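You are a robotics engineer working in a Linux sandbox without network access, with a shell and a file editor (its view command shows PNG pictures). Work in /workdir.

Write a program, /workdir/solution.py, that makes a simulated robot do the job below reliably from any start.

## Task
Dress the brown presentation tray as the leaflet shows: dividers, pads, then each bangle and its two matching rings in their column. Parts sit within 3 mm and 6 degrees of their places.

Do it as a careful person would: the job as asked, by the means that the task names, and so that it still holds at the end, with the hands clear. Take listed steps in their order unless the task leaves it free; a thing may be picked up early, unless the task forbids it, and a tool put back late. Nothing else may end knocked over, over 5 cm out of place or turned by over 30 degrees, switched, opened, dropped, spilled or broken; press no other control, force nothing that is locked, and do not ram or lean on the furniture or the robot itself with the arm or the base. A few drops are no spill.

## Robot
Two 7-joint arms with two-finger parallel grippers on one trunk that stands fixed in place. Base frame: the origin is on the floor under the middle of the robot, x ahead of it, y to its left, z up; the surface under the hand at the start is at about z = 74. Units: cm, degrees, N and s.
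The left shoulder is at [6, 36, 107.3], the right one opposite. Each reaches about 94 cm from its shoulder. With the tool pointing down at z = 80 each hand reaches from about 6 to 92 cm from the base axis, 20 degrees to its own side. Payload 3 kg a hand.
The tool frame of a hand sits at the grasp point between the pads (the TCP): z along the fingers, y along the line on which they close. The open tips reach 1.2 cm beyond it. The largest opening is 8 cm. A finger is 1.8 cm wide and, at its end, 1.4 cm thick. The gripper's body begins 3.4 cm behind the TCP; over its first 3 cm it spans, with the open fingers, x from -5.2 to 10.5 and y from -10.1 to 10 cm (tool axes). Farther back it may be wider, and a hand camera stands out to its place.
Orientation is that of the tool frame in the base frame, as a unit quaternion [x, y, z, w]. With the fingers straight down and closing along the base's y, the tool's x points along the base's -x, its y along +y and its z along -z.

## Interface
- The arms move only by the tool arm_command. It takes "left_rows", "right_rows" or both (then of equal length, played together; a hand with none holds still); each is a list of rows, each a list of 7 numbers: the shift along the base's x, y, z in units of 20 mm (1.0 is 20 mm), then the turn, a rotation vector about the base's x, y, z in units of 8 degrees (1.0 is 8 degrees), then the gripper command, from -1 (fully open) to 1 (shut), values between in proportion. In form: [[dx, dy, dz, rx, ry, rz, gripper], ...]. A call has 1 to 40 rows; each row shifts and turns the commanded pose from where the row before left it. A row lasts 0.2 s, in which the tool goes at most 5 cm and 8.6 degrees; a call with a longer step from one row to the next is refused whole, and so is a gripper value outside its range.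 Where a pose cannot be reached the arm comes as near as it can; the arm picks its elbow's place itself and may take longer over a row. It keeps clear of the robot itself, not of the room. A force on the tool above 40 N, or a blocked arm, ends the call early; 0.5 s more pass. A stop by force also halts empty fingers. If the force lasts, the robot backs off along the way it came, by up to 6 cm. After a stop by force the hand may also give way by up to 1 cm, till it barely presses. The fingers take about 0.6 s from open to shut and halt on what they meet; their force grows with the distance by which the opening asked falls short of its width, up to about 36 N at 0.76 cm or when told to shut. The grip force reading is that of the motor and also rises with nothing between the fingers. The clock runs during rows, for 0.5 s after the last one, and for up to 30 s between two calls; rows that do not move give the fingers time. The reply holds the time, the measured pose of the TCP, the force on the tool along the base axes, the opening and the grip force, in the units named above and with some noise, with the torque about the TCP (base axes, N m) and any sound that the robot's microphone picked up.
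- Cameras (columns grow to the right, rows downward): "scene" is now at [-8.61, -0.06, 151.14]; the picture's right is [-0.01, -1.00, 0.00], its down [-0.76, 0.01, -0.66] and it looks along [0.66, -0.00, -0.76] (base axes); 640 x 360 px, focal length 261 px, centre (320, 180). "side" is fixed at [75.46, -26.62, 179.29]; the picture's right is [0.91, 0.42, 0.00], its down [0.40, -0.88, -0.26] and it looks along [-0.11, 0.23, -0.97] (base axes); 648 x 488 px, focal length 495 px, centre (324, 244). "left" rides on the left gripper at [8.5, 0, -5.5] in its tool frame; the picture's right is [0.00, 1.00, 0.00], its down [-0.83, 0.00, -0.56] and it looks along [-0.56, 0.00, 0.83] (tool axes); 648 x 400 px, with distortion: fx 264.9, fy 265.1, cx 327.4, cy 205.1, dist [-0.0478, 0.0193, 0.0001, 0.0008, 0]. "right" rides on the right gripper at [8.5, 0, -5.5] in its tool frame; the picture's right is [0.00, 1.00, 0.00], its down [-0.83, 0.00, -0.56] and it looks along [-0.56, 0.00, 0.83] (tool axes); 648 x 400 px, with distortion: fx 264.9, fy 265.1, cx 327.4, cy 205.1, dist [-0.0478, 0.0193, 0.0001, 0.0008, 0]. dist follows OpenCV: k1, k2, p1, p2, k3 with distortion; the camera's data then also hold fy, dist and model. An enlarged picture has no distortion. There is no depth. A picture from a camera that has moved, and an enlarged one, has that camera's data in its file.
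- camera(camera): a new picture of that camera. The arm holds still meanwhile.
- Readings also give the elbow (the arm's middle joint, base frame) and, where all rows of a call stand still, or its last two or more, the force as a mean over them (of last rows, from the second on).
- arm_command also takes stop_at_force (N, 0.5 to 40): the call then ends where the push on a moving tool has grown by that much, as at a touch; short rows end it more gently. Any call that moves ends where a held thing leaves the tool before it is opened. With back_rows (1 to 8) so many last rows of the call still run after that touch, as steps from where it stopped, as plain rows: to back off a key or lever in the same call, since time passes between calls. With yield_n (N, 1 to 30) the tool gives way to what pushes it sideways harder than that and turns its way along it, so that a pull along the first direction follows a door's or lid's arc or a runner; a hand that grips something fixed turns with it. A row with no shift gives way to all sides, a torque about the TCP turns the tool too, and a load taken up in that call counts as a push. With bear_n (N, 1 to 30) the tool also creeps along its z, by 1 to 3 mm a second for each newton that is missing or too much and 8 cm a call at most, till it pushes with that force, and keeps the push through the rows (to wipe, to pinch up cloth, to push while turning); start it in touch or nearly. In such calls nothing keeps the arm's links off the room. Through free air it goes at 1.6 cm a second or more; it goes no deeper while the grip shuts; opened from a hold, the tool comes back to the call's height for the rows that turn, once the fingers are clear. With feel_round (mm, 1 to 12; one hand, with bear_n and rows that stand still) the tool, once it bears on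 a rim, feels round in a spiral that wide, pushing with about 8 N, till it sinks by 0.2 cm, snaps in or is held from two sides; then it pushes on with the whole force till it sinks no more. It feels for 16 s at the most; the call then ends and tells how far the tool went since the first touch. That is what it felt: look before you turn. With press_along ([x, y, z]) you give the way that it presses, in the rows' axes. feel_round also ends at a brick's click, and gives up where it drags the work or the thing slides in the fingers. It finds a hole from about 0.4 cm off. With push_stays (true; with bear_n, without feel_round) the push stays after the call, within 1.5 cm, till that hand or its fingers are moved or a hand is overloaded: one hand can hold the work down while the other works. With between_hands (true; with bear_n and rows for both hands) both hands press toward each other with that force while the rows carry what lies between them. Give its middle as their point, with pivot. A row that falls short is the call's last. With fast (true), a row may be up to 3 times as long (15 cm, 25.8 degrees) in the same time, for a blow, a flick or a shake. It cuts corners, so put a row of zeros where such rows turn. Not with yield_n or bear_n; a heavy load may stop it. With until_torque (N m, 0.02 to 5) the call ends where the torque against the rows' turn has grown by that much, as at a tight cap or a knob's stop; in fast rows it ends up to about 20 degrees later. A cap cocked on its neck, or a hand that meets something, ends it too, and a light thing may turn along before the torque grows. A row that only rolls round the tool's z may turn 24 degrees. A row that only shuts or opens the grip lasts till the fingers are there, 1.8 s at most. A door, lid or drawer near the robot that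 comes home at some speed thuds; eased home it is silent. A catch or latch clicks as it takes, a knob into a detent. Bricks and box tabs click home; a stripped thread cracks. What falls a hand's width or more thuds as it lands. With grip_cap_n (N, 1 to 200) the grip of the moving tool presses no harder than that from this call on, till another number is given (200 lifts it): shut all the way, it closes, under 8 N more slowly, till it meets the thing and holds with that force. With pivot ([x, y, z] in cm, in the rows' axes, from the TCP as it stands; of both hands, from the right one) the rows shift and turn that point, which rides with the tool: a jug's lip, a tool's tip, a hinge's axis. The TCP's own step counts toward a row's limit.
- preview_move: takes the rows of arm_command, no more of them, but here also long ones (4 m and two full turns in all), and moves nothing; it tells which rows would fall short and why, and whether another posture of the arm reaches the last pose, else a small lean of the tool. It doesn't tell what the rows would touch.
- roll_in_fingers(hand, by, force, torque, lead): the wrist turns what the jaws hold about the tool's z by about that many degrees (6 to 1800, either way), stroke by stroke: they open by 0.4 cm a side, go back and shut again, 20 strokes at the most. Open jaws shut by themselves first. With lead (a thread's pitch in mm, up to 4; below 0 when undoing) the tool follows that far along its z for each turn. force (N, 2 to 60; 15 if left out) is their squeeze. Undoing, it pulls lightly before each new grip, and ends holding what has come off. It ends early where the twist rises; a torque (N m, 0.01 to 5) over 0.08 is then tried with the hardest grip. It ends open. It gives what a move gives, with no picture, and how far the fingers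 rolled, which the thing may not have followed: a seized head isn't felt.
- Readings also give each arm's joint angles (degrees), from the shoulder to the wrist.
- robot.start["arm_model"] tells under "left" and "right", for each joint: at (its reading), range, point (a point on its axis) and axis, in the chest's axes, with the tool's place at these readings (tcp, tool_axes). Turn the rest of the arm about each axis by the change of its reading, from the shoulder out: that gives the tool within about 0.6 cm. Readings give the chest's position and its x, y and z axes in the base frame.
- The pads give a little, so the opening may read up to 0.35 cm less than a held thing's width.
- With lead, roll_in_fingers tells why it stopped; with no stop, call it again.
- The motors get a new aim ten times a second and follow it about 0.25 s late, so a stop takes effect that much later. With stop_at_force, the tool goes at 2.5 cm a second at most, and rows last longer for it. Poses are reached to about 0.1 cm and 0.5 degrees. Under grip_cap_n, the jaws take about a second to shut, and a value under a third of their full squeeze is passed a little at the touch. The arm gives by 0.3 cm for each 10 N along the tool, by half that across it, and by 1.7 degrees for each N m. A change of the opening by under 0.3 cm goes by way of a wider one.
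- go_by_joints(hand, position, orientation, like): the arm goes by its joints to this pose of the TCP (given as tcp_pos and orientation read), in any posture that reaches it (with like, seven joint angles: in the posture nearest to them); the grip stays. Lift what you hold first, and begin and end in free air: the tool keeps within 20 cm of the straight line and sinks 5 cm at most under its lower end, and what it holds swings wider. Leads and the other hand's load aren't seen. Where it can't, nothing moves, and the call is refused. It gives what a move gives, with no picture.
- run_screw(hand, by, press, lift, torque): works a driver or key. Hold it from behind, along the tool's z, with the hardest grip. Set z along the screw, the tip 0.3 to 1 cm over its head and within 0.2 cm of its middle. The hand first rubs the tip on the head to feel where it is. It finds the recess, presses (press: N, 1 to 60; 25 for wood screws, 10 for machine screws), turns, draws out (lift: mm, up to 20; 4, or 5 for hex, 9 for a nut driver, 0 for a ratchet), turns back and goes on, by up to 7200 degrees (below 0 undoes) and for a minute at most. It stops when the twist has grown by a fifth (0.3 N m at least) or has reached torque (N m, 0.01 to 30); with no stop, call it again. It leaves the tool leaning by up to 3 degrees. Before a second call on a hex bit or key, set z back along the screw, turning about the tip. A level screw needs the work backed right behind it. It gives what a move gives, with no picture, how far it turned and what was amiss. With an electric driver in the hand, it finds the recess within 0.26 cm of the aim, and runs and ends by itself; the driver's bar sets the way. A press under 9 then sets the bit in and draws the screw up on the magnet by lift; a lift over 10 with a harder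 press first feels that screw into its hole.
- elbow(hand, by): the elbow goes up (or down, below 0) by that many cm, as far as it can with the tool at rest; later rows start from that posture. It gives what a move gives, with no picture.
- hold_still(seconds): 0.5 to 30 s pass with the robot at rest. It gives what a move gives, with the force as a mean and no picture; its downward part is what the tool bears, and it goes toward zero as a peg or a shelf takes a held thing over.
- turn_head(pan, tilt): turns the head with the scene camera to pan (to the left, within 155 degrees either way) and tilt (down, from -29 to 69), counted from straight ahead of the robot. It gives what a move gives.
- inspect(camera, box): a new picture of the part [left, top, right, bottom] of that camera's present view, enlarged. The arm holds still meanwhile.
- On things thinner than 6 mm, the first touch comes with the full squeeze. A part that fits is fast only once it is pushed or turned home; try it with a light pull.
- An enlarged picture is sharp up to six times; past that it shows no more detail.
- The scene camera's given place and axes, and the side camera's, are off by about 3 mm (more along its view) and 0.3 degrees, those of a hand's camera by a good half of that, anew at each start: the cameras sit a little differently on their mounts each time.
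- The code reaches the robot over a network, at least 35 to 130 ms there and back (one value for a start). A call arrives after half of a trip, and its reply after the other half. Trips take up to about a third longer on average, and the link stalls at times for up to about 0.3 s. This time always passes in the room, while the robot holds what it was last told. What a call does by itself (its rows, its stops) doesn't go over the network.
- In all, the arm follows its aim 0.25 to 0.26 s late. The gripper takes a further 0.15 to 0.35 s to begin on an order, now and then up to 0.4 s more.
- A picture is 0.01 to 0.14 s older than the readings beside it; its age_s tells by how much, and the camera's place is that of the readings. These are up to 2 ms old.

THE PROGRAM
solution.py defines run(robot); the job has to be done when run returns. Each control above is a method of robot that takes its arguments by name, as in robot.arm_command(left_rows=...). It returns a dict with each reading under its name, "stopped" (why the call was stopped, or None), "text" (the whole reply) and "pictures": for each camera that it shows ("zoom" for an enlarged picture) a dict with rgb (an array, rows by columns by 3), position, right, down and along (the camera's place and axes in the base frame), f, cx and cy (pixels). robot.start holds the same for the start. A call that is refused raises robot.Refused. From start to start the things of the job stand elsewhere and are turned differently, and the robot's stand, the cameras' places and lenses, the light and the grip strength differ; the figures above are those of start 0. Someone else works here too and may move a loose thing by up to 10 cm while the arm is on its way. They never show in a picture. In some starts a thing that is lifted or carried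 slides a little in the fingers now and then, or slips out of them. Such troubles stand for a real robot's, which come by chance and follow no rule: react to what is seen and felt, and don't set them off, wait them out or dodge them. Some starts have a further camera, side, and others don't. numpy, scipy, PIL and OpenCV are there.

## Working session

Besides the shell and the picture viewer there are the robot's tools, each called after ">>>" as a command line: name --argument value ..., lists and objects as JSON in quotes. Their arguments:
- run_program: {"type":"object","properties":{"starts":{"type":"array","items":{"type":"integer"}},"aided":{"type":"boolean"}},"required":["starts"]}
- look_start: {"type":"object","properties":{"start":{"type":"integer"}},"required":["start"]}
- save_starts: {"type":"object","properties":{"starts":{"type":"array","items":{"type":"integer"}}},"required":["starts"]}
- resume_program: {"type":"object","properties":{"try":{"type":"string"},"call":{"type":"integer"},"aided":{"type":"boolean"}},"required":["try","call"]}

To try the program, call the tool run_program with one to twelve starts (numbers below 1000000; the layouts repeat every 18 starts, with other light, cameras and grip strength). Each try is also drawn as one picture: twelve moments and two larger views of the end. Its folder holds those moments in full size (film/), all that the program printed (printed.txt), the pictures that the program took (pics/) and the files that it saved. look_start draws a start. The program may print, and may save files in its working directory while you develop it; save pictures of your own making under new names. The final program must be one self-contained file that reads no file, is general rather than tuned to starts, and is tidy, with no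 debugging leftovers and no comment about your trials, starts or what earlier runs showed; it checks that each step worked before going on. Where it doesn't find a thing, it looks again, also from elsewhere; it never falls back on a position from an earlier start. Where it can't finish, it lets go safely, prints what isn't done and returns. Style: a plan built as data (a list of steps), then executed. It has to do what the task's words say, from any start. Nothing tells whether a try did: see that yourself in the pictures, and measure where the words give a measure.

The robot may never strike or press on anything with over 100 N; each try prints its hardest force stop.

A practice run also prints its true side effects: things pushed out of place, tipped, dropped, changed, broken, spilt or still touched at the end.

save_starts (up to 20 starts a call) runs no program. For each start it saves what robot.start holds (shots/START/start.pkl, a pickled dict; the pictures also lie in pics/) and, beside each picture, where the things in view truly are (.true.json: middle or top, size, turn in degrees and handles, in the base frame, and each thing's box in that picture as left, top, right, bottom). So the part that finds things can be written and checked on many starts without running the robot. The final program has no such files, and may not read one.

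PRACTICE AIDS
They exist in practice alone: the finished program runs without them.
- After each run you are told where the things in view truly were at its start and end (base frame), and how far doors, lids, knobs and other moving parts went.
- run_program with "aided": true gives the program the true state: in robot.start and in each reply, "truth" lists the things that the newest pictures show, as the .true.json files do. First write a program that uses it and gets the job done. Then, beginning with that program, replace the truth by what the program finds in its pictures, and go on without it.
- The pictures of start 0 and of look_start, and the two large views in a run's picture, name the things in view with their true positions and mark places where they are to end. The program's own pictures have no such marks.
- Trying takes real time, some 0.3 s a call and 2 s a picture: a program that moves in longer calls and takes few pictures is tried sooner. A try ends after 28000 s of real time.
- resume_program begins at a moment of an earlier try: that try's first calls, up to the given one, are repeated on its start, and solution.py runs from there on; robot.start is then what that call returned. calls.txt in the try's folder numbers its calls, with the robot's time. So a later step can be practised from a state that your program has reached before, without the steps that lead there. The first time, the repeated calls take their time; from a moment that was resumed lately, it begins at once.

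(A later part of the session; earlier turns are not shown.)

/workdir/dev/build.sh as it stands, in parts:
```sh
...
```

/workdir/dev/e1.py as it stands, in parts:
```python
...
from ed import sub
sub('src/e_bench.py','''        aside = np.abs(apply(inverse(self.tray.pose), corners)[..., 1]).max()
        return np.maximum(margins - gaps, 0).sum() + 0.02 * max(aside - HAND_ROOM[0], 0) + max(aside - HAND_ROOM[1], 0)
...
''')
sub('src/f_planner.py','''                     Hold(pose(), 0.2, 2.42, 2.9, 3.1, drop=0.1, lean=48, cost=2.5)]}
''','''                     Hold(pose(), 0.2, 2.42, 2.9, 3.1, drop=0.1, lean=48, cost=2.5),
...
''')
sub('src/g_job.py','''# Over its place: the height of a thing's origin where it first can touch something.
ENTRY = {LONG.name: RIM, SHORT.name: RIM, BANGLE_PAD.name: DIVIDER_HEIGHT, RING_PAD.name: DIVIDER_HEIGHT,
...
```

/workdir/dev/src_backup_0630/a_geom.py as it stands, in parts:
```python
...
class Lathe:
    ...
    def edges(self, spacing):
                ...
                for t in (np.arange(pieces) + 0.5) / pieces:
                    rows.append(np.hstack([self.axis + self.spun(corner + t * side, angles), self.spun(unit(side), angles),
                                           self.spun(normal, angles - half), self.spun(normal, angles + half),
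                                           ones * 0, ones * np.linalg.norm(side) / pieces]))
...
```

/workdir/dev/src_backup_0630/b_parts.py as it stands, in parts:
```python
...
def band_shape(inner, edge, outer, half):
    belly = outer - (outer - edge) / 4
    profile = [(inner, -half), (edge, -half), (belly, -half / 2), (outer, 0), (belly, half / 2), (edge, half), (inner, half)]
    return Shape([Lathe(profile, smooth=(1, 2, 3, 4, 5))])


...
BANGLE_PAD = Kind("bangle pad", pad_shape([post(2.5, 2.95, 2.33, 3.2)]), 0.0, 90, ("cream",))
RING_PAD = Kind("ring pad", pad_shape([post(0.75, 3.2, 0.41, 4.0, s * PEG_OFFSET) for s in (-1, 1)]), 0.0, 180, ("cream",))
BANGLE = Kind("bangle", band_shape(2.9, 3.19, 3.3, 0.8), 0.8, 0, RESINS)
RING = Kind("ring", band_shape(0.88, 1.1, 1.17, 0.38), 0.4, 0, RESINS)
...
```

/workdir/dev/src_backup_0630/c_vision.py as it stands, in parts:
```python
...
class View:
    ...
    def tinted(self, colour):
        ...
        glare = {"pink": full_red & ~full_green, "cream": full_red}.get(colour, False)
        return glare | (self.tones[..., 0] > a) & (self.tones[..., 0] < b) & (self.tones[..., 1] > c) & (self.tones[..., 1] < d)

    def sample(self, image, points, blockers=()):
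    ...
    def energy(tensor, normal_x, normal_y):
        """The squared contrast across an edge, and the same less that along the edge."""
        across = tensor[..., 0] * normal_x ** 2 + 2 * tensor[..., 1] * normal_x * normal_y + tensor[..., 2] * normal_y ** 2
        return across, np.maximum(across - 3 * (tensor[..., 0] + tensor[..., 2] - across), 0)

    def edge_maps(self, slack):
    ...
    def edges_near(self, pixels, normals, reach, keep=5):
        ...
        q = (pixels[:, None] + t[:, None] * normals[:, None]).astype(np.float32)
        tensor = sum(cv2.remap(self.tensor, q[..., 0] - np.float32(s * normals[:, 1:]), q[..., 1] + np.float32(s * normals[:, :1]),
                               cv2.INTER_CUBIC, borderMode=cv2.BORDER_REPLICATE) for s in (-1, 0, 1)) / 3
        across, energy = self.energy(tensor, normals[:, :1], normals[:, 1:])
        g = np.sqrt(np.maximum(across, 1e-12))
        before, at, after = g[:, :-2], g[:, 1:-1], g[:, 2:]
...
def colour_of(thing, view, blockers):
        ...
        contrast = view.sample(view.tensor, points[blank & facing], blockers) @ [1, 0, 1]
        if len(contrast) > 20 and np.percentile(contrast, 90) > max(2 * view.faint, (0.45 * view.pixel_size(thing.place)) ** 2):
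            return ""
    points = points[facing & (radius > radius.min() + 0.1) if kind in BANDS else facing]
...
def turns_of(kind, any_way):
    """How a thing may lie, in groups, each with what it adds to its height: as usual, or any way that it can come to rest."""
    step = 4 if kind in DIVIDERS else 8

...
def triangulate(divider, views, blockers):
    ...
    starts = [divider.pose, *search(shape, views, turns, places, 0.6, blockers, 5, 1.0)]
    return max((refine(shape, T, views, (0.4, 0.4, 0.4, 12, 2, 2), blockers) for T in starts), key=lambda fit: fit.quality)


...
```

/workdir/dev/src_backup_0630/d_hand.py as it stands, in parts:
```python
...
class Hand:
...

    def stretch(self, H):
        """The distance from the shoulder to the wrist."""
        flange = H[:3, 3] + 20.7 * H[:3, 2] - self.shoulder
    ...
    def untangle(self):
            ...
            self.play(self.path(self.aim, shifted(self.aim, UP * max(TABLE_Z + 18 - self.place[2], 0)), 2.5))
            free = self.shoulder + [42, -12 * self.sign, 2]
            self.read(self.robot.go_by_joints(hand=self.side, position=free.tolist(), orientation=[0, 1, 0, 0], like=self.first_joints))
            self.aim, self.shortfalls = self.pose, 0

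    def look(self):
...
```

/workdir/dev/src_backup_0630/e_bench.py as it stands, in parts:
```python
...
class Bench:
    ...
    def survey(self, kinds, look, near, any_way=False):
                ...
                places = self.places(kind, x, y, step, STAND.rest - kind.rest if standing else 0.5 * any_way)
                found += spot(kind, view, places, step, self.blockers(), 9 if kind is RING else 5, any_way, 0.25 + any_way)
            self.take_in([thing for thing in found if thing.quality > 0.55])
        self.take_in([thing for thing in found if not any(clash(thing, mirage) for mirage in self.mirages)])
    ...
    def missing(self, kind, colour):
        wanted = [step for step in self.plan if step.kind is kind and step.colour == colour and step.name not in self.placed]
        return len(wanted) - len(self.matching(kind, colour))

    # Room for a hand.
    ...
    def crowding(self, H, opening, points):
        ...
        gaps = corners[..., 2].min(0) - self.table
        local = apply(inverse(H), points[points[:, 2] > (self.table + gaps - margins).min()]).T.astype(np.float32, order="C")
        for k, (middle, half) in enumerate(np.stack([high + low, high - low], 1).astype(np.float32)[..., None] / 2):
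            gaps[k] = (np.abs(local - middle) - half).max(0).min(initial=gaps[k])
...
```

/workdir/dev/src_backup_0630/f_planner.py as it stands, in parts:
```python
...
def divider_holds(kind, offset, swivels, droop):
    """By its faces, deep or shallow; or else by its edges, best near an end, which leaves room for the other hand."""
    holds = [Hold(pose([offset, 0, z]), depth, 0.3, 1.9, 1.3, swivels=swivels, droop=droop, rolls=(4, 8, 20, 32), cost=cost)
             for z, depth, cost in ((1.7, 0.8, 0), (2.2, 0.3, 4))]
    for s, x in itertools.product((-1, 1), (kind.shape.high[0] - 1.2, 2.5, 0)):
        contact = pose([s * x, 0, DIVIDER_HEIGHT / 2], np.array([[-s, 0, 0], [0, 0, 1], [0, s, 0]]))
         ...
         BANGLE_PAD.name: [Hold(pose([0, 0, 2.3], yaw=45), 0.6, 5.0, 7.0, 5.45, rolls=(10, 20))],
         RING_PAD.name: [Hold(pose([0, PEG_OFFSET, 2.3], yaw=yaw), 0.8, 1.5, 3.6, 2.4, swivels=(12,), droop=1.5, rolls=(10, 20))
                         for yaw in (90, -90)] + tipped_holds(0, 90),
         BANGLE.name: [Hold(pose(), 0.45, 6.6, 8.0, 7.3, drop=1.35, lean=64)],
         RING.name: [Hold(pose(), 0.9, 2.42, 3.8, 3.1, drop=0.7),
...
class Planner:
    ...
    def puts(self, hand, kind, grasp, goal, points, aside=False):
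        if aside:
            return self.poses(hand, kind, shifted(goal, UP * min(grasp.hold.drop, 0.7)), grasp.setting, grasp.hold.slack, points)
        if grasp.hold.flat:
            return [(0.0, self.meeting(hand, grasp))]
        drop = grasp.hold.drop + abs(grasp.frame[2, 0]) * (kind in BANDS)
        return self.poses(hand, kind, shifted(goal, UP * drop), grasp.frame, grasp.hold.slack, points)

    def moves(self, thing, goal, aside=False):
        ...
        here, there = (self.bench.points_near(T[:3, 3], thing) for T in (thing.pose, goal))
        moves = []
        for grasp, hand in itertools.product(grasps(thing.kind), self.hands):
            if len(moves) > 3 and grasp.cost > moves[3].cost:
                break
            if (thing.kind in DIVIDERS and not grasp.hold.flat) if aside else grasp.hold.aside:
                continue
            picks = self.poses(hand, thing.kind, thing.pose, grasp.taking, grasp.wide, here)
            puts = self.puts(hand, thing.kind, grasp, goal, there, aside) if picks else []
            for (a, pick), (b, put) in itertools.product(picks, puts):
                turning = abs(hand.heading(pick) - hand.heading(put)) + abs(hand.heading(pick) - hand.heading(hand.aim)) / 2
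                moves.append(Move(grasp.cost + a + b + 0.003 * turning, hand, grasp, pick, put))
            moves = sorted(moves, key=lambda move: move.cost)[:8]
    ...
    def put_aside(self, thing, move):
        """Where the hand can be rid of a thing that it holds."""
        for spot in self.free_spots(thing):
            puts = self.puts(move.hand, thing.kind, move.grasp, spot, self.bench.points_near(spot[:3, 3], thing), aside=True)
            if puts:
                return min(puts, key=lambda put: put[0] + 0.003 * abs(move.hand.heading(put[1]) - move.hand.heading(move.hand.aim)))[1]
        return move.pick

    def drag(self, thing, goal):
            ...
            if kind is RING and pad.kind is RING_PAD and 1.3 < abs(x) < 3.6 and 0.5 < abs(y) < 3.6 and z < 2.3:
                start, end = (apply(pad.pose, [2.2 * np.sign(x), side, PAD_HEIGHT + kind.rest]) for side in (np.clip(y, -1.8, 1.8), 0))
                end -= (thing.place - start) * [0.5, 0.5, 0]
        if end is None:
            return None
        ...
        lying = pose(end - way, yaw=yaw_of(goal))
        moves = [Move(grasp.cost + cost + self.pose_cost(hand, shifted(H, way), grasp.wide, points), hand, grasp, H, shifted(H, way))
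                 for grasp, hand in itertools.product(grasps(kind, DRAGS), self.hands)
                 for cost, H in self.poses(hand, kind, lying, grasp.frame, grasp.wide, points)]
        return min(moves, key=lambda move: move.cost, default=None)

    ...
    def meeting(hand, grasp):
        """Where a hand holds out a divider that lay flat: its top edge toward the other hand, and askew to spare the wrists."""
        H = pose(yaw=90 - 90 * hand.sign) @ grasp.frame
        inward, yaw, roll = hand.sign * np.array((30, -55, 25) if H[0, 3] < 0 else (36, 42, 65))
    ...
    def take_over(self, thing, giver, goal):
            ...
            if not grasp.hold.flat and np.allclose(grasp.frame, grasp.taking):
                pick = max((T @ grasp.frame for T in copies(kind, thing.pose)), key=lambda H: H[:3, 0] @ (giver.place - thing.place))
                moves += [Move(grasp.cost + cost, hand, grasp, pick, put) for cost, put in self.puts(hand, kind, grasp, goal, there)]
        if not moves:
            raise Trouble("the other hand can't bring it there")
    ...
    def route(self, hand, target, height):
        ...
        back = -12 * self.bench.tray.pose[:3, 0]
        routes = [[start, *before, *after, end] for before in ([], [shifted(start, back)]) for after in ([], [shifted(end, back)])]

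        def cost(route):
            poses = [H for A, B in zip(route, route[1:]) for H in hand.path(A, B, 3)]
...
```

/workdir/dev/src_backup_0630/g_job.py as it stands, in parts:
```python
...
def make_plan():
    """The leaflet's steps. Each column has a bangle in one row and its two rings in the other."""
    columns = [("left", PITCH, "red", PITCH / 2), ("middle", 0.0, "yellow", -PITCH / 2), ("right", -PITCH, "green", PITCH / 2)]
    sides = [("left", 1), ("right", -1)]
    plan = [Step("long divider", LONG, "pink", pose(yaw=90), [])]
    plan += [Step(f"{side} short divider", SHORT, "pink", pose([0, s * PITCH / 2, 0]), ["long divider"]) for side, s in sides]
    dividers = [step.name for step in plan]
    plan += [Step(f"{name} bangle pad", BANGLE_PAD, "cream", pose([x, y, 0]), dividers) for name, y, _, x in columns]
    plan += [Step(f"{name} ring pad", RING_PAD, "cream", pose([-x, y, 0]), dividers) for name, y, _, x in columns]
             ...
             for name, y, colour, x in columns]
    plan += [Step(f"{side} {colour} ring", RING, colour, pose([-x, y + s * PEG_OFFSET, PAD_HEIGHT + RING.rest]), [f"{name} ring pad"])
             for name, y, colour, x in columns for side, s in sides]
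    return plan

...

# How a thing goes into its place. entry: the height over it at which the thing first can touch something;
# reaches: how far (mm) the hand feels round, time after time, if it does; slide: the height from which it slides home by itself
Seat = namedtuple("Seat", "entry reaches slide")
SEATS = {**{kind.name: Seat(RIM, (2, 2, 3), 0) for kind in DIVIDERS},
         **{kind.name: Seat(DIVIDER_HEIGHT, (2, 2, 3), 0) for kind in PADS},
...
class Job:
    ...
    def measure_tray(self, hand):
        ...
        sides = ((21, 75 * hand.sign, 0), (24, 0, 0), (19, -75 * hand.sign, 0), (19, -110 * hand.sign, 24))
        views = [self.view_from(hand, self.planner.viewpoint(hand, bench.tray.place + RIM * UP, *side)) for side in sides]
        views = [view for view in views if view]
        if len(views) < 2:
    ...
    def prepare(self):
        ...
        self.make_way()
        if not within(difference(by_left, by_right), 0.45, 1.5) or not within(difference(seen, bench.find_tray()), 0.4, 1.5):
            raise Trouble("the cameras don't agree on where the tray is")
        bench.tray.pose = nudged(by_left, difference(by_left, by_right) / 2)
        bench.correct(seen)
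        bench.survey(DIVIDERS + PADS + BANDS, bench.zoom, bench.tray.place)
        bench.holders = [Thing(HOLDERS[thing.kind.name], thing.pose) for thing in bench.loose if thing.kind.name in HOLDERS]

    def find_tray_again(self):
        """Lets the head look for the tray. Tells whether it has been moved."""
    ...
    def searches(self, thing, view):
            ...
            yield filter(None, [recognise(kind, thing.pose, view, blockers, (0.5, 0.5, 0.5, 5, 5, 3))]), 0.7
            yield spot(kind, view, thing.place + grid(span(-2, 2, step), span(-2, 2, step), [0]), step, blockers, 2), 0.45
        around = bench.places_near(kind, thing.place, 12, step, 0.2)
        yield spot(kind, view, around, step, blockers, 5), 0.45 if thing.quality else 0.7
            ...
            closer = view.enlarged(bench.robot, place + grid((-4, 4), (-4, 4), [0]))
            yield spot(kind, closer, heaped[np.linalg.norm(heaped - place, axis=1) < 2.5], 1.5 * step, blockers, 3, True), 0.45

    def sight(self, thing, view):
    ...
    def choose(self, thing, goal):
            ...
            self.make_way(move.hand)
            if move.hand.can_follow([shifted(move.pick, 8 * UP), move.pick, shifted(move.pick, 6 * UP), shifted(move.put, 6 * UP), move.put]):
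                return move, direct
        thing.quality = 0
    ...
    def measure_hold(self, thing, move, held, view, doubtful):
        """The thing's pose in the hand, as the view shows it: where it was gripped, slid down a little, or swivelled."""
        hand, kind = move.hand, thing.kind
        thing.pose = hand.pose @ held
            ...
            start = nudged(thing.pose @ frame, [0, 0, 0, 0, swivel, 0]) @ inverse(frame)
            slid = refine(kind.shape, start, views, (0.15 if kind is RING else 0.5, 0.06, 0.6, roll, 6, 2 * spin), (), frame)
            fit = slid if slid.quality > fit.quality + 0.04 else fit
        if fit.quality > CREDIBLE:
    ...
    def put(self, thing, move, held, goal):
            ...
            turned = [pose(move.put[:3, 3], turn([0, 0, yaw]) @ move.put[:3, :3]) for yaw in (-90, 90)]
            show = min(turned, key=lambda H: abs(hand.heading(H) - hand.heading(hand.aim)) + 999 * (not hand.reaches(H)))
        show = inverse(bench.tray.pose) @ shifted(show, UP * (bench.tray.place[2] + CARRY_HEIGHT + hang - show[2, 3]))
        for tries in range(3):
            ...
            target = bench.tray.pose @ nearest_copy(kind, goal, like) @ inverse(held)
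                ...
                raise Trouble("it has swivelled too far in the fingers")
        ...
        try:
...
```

```bash
cd /workdir && cat dev/ed.py && python - <<'E'
import sys
sys.path.insert(0,'dev'); from ed import sub
sub('src/a_geom.py',
'''                    rows.append(np.hstack([self.axis + self.spun(corner + t * side, angles), self.spun(unit(side), angles),
''','''                    points = self.axis + self.spun(corner + t * side, angles)
                    rows.append(np.hstack([points, self.spun(unit(side), angles),
''')
sub('src/b_parts.py',
'''    profile = [(inner, -half), (edge, -half), (belly, -half / 2), (outer, 0), (belly, half / 2), (edge, half), (inner, half)]
''','''    profile = [(inner, -half), (edge, -half), (belly, -half / 2), (outer, 0),
               (belly, half / 2), (edge, half), (inner, half)]
''',
'''RING_PAD = Kind("ring pad", pad_shape([post(0.75, 3.2, 0.41, 4.0, s * PEG_OFFSET) for s in (-1, 1)]), 0.0, 180, ("cream",))
''','''PEGS = [post(0.75, 3.2, 0.41, 4.0, s * PEG_OFFSET) for s in (-1, 1)]
RING_PAD = Kind("ring pad", pad_shape(PEGS), 0.0, 180, ("cream",))
''')
sub('src/c_vision.py',
'''        return glare | (self.tones[..., 0] > a) & (self.tones[..., 0] < b) & (self.tones[..., 1] > c) & (self.tones[..., 1] < d)
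''','''        redness, yellowness = self.tones[..., 0], self.tones[..., 1]
        return glare | (redness > a) & (redness < b) & (yellowness > c) & (yellowness < d)
''',
'''        across = tensor[..., 0] * normal_x ** 2 + 2 * tensor[..., 1] * normal_x * normal_y + tensor[..., 2] * normal_y ** 2
        return across, np.maximum(across - 3 * (tensor[..., 0] + tensor[..., 2] - across), 0)
''','''        xx, xy, yy = np.moveaxis(tensor, -1, 0)
        across = xx * normal_x ** 2 + 2 * xy * normal_x * normal_y + yy * normal_y ** 2
        return across, np.maximum(across - 3 * (xx + yy - across), 0)
''',
'''        tensor = sum(cv2.remap(self.tensor, q[..., 0] - np.float32(s * normals[:, 1:]), q[..., 1] + np.float32(s * normals[:, :1]),
                               cv2.INTER_CUBIC, borderMode=cv2.BORDER_REPLICATE) for s in (-1, 0, 1)) / 3
''','''        nx, ny = normals[:, :1], normals[:, 1:]
        tensor = sum(cv2.remap(self.tensor, q[..., 0] - np.float32(s * ny), q[..., 1] + np.float32(s * nx),
                               cv2.INTER_CUBIC, borderMode=cv2.BORDER_REPLICATE) for s in (-1, 0, 1)) / 3
''',
'''        across, energy = self.energy(tensor, normals[:, :1], normals[:, 1:])
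''','''        across, energy = self.energy(tensor, nx, ny)
''',
'''        if len(contrast) > 20 and np.percentile(contrast, 90) > max(2 * view.faint, (0.45 * view.pixel_size(thing.place)) ** 2):
''','''        plain = max(2 * view.faint, (0.45 * view.pixel_size(thing.place)) ** 2)
        if len(contrast) > 20 and np.percentile(contrast, 90) > plain:
''',
'''    """How a thing may lie, in groups, each with what it adds to its height: as usual, or any way that it can come to rest."""
''','''    """How a thing may lie, as usual or any way that it can come to rest: groups of turns, each with its lift."""
''',
'''    return max((refine(shape, T, views, (0.4, 0.4, 0.4, 12, 2, 2), blockers) for T in starts), key=lambda fit: fit.quality)
''','''    fits = [refine(shape, T, views, (0.4, 0.4, 0.4, 12, 2, 2), blockers) for T in starts]
    return max(fits, key=lambda fit: fit.quality)
''')
sub('src/d_hand.py',
'''            free = self.shoulder + [42, -12 * self.sign, 2]
            self.read(self.robot.go_by_joints(hand=self.side, position=free.tolist(), orientation=[0, 1, 0, 0], like=self.first_joints))
''','''            free = self.shoulder + [42, -12 * self.sign, 2]
            self.read(self.robot.go_by_joints(hand=self.side, position=free.tolist(), orientation=[0, 1, 0, 0],
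                                              like=self.first_joints))
''')
sub('src/e_bench.py',
'''                found += spot(kind, view, places, step, self.blockers(), 9 if kind is RING else 5, any_way, 0.25 + any_way)
''','''                count = 9 if kind is RING else 5
                found += spot(kind, view, places, step, self.blockers(), count, any_way, 0.25 + any_way)
''',
'''        wanted = [step for step in self.plan if step.kind is kind and step.colour == colour and step.name not in self.placed]
        return len(wanted) - len(self.matching(kind, colour))
''','''        wanted = sum(step.kind is kind and step.colour == colour and step.name not in self.placed for step in self.plan)
        return wanted - len(self.matching(kind, colour))
''',
'''        local = apply(inverse(H), points[points[:, 2] > (self.table + gaps - margins).min()]).T.astype(np.float32, order="C")
''','''        points = points[points[:, 2] > (self.table + gaps - margins).min()]
        local = apply(inverse(H), points).T.astype(np.float32, order="C")
''')
sub('src/f_planner.py',
'''    holds = [Hold(pose([offset, 0, z]), depth, 0.3, 1.9, 1.3, swivels=swivels, droop=droop, rolls=(4, 8, 20, 32), cost=cost)
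             for z, depth, cost in ((1.7, 0.8, 0), (2.2, 0.3, 4))]
''','''    holds = [Hold(pose([offset, 0, z]), depth, 0.3, 1.9, 1.3, swivels=swivels, droop=droop, rolls=(4, 8, 20, 32),
                  cost=cost) for z, depth, cost in ((1.7, 0.8, 0), (2.2, 0.3, 4))]
''',
'''         RING_PAD.name: [Hold(pose([0, PEG_OFFSET, 2.3], yaw=yaw), 0.8, 1.5, 3.6, 2.4, swivels=(12,), droop=1.5, rolls=(10, 20))
                         for yaw in (90, -90)] + tipped_holds(0, 90),
''','''         RING_PAD.name: [Hold(pose([0, PEG_OFFSET, 2.3], yaw=yaw), 0.8, 1.5, 3.6, 2.4, swivels=(12,), droop=1.5,
                              rolls=(10, 20)) for yaw in (90, -90)] + tipped_holds(0, 90),
''',
'''        if aside:
            return self.poses(hand, kind, shifted(goal, UP * min(grasp.hold.drop, 0.7)), grasp.setting, grasp.hold.slack, points)
        if grasp.hold.flat:
            return [(0.0, self.meeting(hand, grasp))]
        drop = grasp.hold.drop + abs(grasp.frame[2, 0]) * (kind in BANDS)
        return self.poses(hand, kind, shifted(goal, UP * drop), grasp.frame, grasp.hold.slack, points)
''','''        hold = grasp.hold
        if aside:
            return self.poses(hand, kind, shifted(goal, UP * min(hold.drop, 0.7)), grasp.setting, hold.slack, points)
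        if hold.flat:
            return [(0.0, self.meeting(hand, grasp))]
        drop = hold.drop + abs(grasp.frame[2, 0]) * (kind in BANDS)
        return self.poses(hand, kind, shifted(goal, UP * drop), grasp.frame, hold.slack, points)
''',
'''                turning = abs(hand.heading(pick) - hand.heading(put)) + abs(hand.heading(pick) - hand.heading(hand.aim)) / 2
''','''                turning = hand.turning(pick, put) + hand.turning(hand.aim, pick) / 2
''',
'''        for spot in self.free_spots(thing):
            puts = self.puts(move.hand, thing.kind, move.grasp, spot, self.bench.points_near(spot[:3, 3], thing), aside=True)
            if puts:
                return min(puts, key=lambda put: put[0] + 0.003 * abs(move.hand.heading(put[1]) - move.hand.heading(move.hand.aim)))[1]
''','''        hand = move.hand
        for spot in self.free_spots(thing):
            puts = self.puts(hand, thing.kind, move.grasp, spot, self.bench.points_near(spot[:3, 3], thing), aside=True)
            if puts:
                return min(puts, key=lambda put: put[0] + 0.003 * hand.turning(hand.aim, put[1]))[1]
''',
'''                start, end = (apply(pad.pose, [2.2 * np.sign(x), side, PAD_HEIGHT + kind.rest]) for side in (np.clip(y, -1.8, 1.8), 0))
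''','''                start, end = (apply(pad.pose, [2.2 * np.sign(x), side, PAD_HEIGHT + kind.rest])
                              for side in (np.clip(y, -1.8, 1.8), 0))
''',
'''        moves = [Move(grasp.cost + cost + self.pose_cost(hand, shifted(H, way), grasp.wide, points), hand, grasp, H, shifted(H, way))
                 for grasp, hand in itertools.product(grasps(kind, DRAGS), self.hands)
                 for cost, H in self.poses(hand, kind, lying, grasp.frame, grasp.wide, points)]
        return''','''        moves = []
        for grasp, hand in itertools.product(grasps(kind, DRAGS), self.hands):
            for cost, pick in self.poses(hand, kind, lying, grasp.frame, grasp.wide, points):
                put = shifted(pick, way)
                cost += self.pose_cost(hand, put, grasp.wide, points)
                moves.append(Move(grasp.cost + cost, hand, grasp, pick, put))
        return''',
'''        """Where a hand holds out a divider that lay flat: its top edge toward the other hand, and askew to spare the wrists."""
''','''        """Where a hand holds out a divider that lay flat: top edge toward the other hand, askew to spare the wrists."""
''',
'''                pick = max((T @ grasp.frame for T in copies(kind, thing.pose)), key=lambda H: H[:3, 0] @ (giver.place - thing.place))
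                moves += [Move(grasp.cost + cost, hand, grasp, pick, put) for cost, put in self.puts(hand, kind, grasp, goal, there)]
''','''                picks = [T @ grasp.frame for T in copies(kind, thing.pose)]
                pick = max(picks, key=lambda H: H[:3, 0] @ (giver.place - thing.place))
                moves += [Move(grasp.cost + cost, hand, grasp, pick, put)
                          for cost, put in self.puts(hand, kind, grasp, goal, there)]
''',
'''        routes = [[start, *before, *after, end] for before in ([], [shifted(start, back)]) for after in ([], [shifted(end, back)])]
''','''        routes = [[start, *before, *after, end]
                  for before in ([], [shifted(start, back)]) for after in ([], [shifted(end, back)])]
''')
sub('src/d_hand.py',
'''    def stretch(self, H):
''','''    def turning(self, A, B):
        return abs(self.heading(B) - self.heading(A))

    def stretch(self, H):
''')
sub('src/g_job.py',
'''    columns = [("left", PITCH, "red", PITCH / 2), ("middle", 0.0, "yellow", -PITCH / 2), ("right", -PITCH, "green", PITCH / 2)]
''','''    far, near = PITCH / 2, -PITCH / 2
    columns = [("left", PITCH, "red", far), ("middle", 0.0, "yellow", near), ("right", -PITCH, "green", far)]
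''',
'''    plan += [Step(f"{side} short divider", SHORT, "pink", pose([0, s * PITCH / 2, 0]), ["long divider"]) for side, s in sides]
''','''    plan += [Step(f"{side} short divider", SHORT, "pink", pose([0, s * PITCH / 2, 0]), ["long divider"])
             for side, s in sides]
''',
'''    plan += [Step(f"{side} {colour} ring", RING, colour, pose([-x, y + s * PEG_OFFSET, PAD_HEIGHT + RING.rest]), [f"{name} ring pad"])
             for name, y, colour, x in columns for side, s in sides]
''','''    plan += [Step(f"{side} {colour} ring", RING, colour, pose([-x, y + s * PEG_OFFSET, PAD_HEIGHT + RING.rest]),
                  [f"{name} ring pad"]) for name, y, colour, x in columns for side, s in sides]
''',
'''# How a thing goes into its place. entry: the height over it at which the thing first can touch something;
# reaches: how far (mm) the hand feels round, time after time, if it does; slide: the height from which it slides home by itself
''','''# How a thing goes into its place. entry: the height over it at which the thing first can touch something;
# reaches: how far (mm) the hand feels round, time after time, if it does;
# slide: the height from which it slides home by itself
''',
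'''        views = [self.view_from(hand, self.planner.viewpoint(hand, bench.tray.place + RIM * UP, *side)) for side in sides]
''','''        middle = bench.tray.place + RIM * UP
        views = [self.view_from(hand, self.planner.viewpoint(hand, middle, *side)) for side in sides]
''',
'''        if not within(difference(by_left, by_right), 0.45, 1.5) or not within(difference(seen, bench.find_tray()), 0.4, 1.5):
            raise Trouble("the cameras don't agree on where the tray is")
        bench.tray.pose = nudged(by_left, difference(by_left, by_right) / 2)
''','''        apart = difference(by_left, by_right)
        if not within(apart, 0.45, 1.5) or not within(difference(seen, bench.find_tray()), 0.4, 1.5):
            raise Trouble("the cameras don't agree on where the tray is")
        bench.tray.pose = nudged(by_left, apart / 2)
''',
'''        bench.holders = [Thing(HOLDERS[thing.kind.name], thing.pose) for thing in bench.loose if thing.kind.name in HOLDERS]
''','''        bench.holders = [Thing(HOLDERS[thing.kind.name], thing.pose)
                         for thing in bench.loose if thing.kind.name in HOLDERS]
''',
'''            yield spot(kind, view, thing.place + grid(span(-2, 2, step), span(-2, 2, step), [0]), step, blockers, 2), 0.45
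''','''            beside = thing.place + grid(span(-2, 2, step), span(-2, 2, step), [0])
            yield spot(kind, view, beside, step, blockers, 2), 0.45
''',
'''            yield spot(kind, closer, heaped[np.linalg.norm(heaped - place, axis=1) < 2.5], 1.5 * step, blockers, 3, True), 0.45
''','''            beside = heaped[np.linalg.norm(heaped - place, axis=1) < 2.5]
            yield spot(kind, closer, beside, 1.5 * step, blockers, 3, True), 0.45
''',
'''            if move.hand.can_follow([shifted(move.pick, 8 * UP), move.pick, shifted(move.pick, 6 * UP), shifted(move.put, 6 * UP), move.put]):
''','''            way = [(move.pick, 8), (move.pick, 0), (move.pick, 6), (move.put, 6), (move.put, 0)]
            if move.hand.can_follow([shifted(H, height * UP) for H, height in way]):
''',
'''        """The thing's pose in the hand, as the view shows it: where it was gripped, slid down a little, or swivelled."""
''','''        """The thing's pose in the hand, as the view shows it: as it was gripped, slid down a little, or swivelled."""
''',
'''            slid = refine(kind.shape, start, views, (0.15 if kind is RING else 0.5, 0.06, 0.6, roll, 6, 2 * spin), (), frame)
''','''            doubt = (0.15 if kind is RING else 0.5, 0.06, 0.6, roll, 6, 2 * spin)
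            slid = refine(kind.shape, start, views, doubt, (), frame)
''',
'''            show = min(turned, key=lambda H: abs(hand.heading(H) - hand.heading(hand.aim)) + 999 * (not hand.reaches(H)))
''','''            show = min(turned, key=lambda H: (not hand.reaches(H), hand.turning(hand.aim, H)))
''',
'''            if tilt_of(inverse(bench.tray.pose @ planned) @ target) > 10 and not self.planner.has_room(move, target, thing):
''','''            swivel = tilt_of(inverse(bench.tray.pose @ planned) @ target)
            if swivel > 10 and not self.planner.has_room(move, target, thing):
''',
'''        views += filter(None, [self.side_view(hand, apply(self.bench.tray.pose, step.goal[:3, 3]) + UP, yaw_of(hand.pose) + 90)])
''','''        place = apply(self.bench.tray.pose, step.goal[:3, 3]) + UP
        views += filter(None, [self.side_view(hand, place, yaw_of(hand.pose) + 90)])
''',
'''                if not self.sits_right(step, thing, self.close_views(apply(bench.tray.pose, step.goal[:3, 3]) + UP), 0.1):
''','''                closer = self.close_views(apply(bench.tray.pose, step.goal[:3, 3]) + UP)
                if not self.sits_right(step, thing, closer, 0.1):
''')
E
cd /workdir && dev/build.sh && grep -n '.\{121,\}' src/*.py | cut -c1-190; cd dev && time python t44.py 023_start145
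```

```text
def sub(p,*pairs):
    p='/workdir/'+p; s=open(p).read()
    for a,b in zip(pairs[::2],pairs[1::2]):
        assert s.count(a)==1,(p,a,s.count(a))
        s=s.replace(a,b)
    open(p,'w').write(s)
1905 solution.py
145 long divider was right 25.4 now right 14.1/9.4 drop 0.0 yaw 90 tilt 24 
145 left short divider was right 9.6 now right 7.4/5.6 drop 0.0 yaw -0 tilt 16 
145 right bangle pad was right 7.7 now right 8.0/3.2 drop 0.0 yaw 45 tilt 16 
145 middle ring pad was left 7.4 now left 7.4/2.4 drop 0.0 yaw -90 tilt 24 
145 yellow bangle was left 32.2 now left 48.7/4.8 drop 1.35 yaw -135 tilt 48 
145 green bangle was left 6.9 now left 6.9/2.4 drop 1.35 yaw 150 tilt 24 
145 left yellow ring was left 5.4 now left 5.4/1.6 drop 0.7 yaw -75 tilt 16 
145 right yellow ring was left 17.0 now left 8.9/5.6 drop 1.4 yaw -60 tilt 16 
145 right yellow ring was left 15.8 now left 8.1/5.6 drop 1.4 yaw -57 tilt 16 
real	0m31.626s
user	0m31.421s
sys	0m0.304s
```

```bash
cd /workdir && grep -n -A16 'STEP yellow bangle' runs/023_start145/log.txt | sed 's/  */ /g' | cut -c1-220; ls runs/023_start145 | head -50 | tr '\n' ' '
```

```text
154:[255 501s] STEP yellow bangle cpu 97
155-[256 501s] choose left cost 32.2/4.8 pick [93.28 40.04 75.23] yaw 179.8 tilt 40.0 put [74.28 4.8 79.93] yaw -135.3 tilt 48.0 
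156-[258 508s] sight [92.7 39.45 75.45] yaw -0.0 tilt 9.2 q 0.73 est-true [ 0.1 -0.05 0.15] TILT 9 z 75.3
157-[260 510s] near True [92.72 39.48 75.45] yaw 0.1 tilt 9.8 [0.72, 0.78] est-true [ 0.12 -0.02 0.15] TILT 9 z 75.3
158-[261 510s] choose left cost 9.2/4.0 pick [92.36 39.37 76.09] yaw -165.2 tilt 30.3 put [74.33 4.86 79.9 ] yaw -135.3 tilt 40.0 
159-[263 515s] near True [92.72 39.49 75.41] yaw 0.1 tilt 10.0 [0.73, 0.79] est-true [ 0.12 -0.01 0.11] TILT 9 z 75.3
160-[265 520s] feel False off [-0. 0.04 0.01] f [0.5 0.8 0.1]
161-[266 522s] took w 6.47 err [ 0. -0.01 -0.01] f [0. 0.4 0.8]
162-[268 527s] tray True [78.42 5.21 75.51] yaw -0.3 tilt 0.0 [0.79, 0.81] 0.63
163-[268 527s] held [ 0.05 0.08 -0.13 -1.84 0.18 -0. ] w 6.47 [0.74, 0.75] est-true [ 0.13 -0.01 -0.05]
164-[270 530s] feel True off [ 0. -0.06 1.72] f [-0.2 -0.1 0.7]
165-[270 530s] pressed True off [ 0. -0.06 1.32] [0.39 0.02 0.18]
166-[276 536s] tray True [78.42 5.22 75.53] yaw -0.3 tilt 0.0 [0.75, 0.82] 0.82
167-[276 536s] in_place yellow bangle True [ 0.01 -0.12 0. 0.02 -0.01 0. ] q 0.79 TRUE [-0.05 -0.05 0. ]
168-[276 536s] STEP green bangle cpu 102
169-[277 536s] choose left cost 6.9/2.4 pick [84.59 42.39 76.34] yaw -90.3 tilt 23.9 put [81.87 -2.14 79.77] yaw 149.7 tilt 24.0 
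170-[279 543s] sight [84.4 42.38 75.68] yaw -0.2 tilt 0.2 q 0.68 est-true [ 0.1 -0.12 -0.12]
calls.txt film film.png joints.pkl log.txt pics printed.txt solution.py state_105.pkl state_123.pkl state_139.pkl state_166.pkl state_187.pkl state_205.pkl state_222.pkl state_238.pkl state_255.pkl state_276.pkl state_295.pkl state_315.pkl state_338.pkl state_358.pkl state_397.pkl state_40.pkl state_438.pkl state_457.pkl state_475.pkl state_62.pkl state_84.pkl truths.pkl 
```

```bash
cd /workdir && dev/build.sh dev 'DEV["troubles"]=12'
```

```text
2108 solution.py
```

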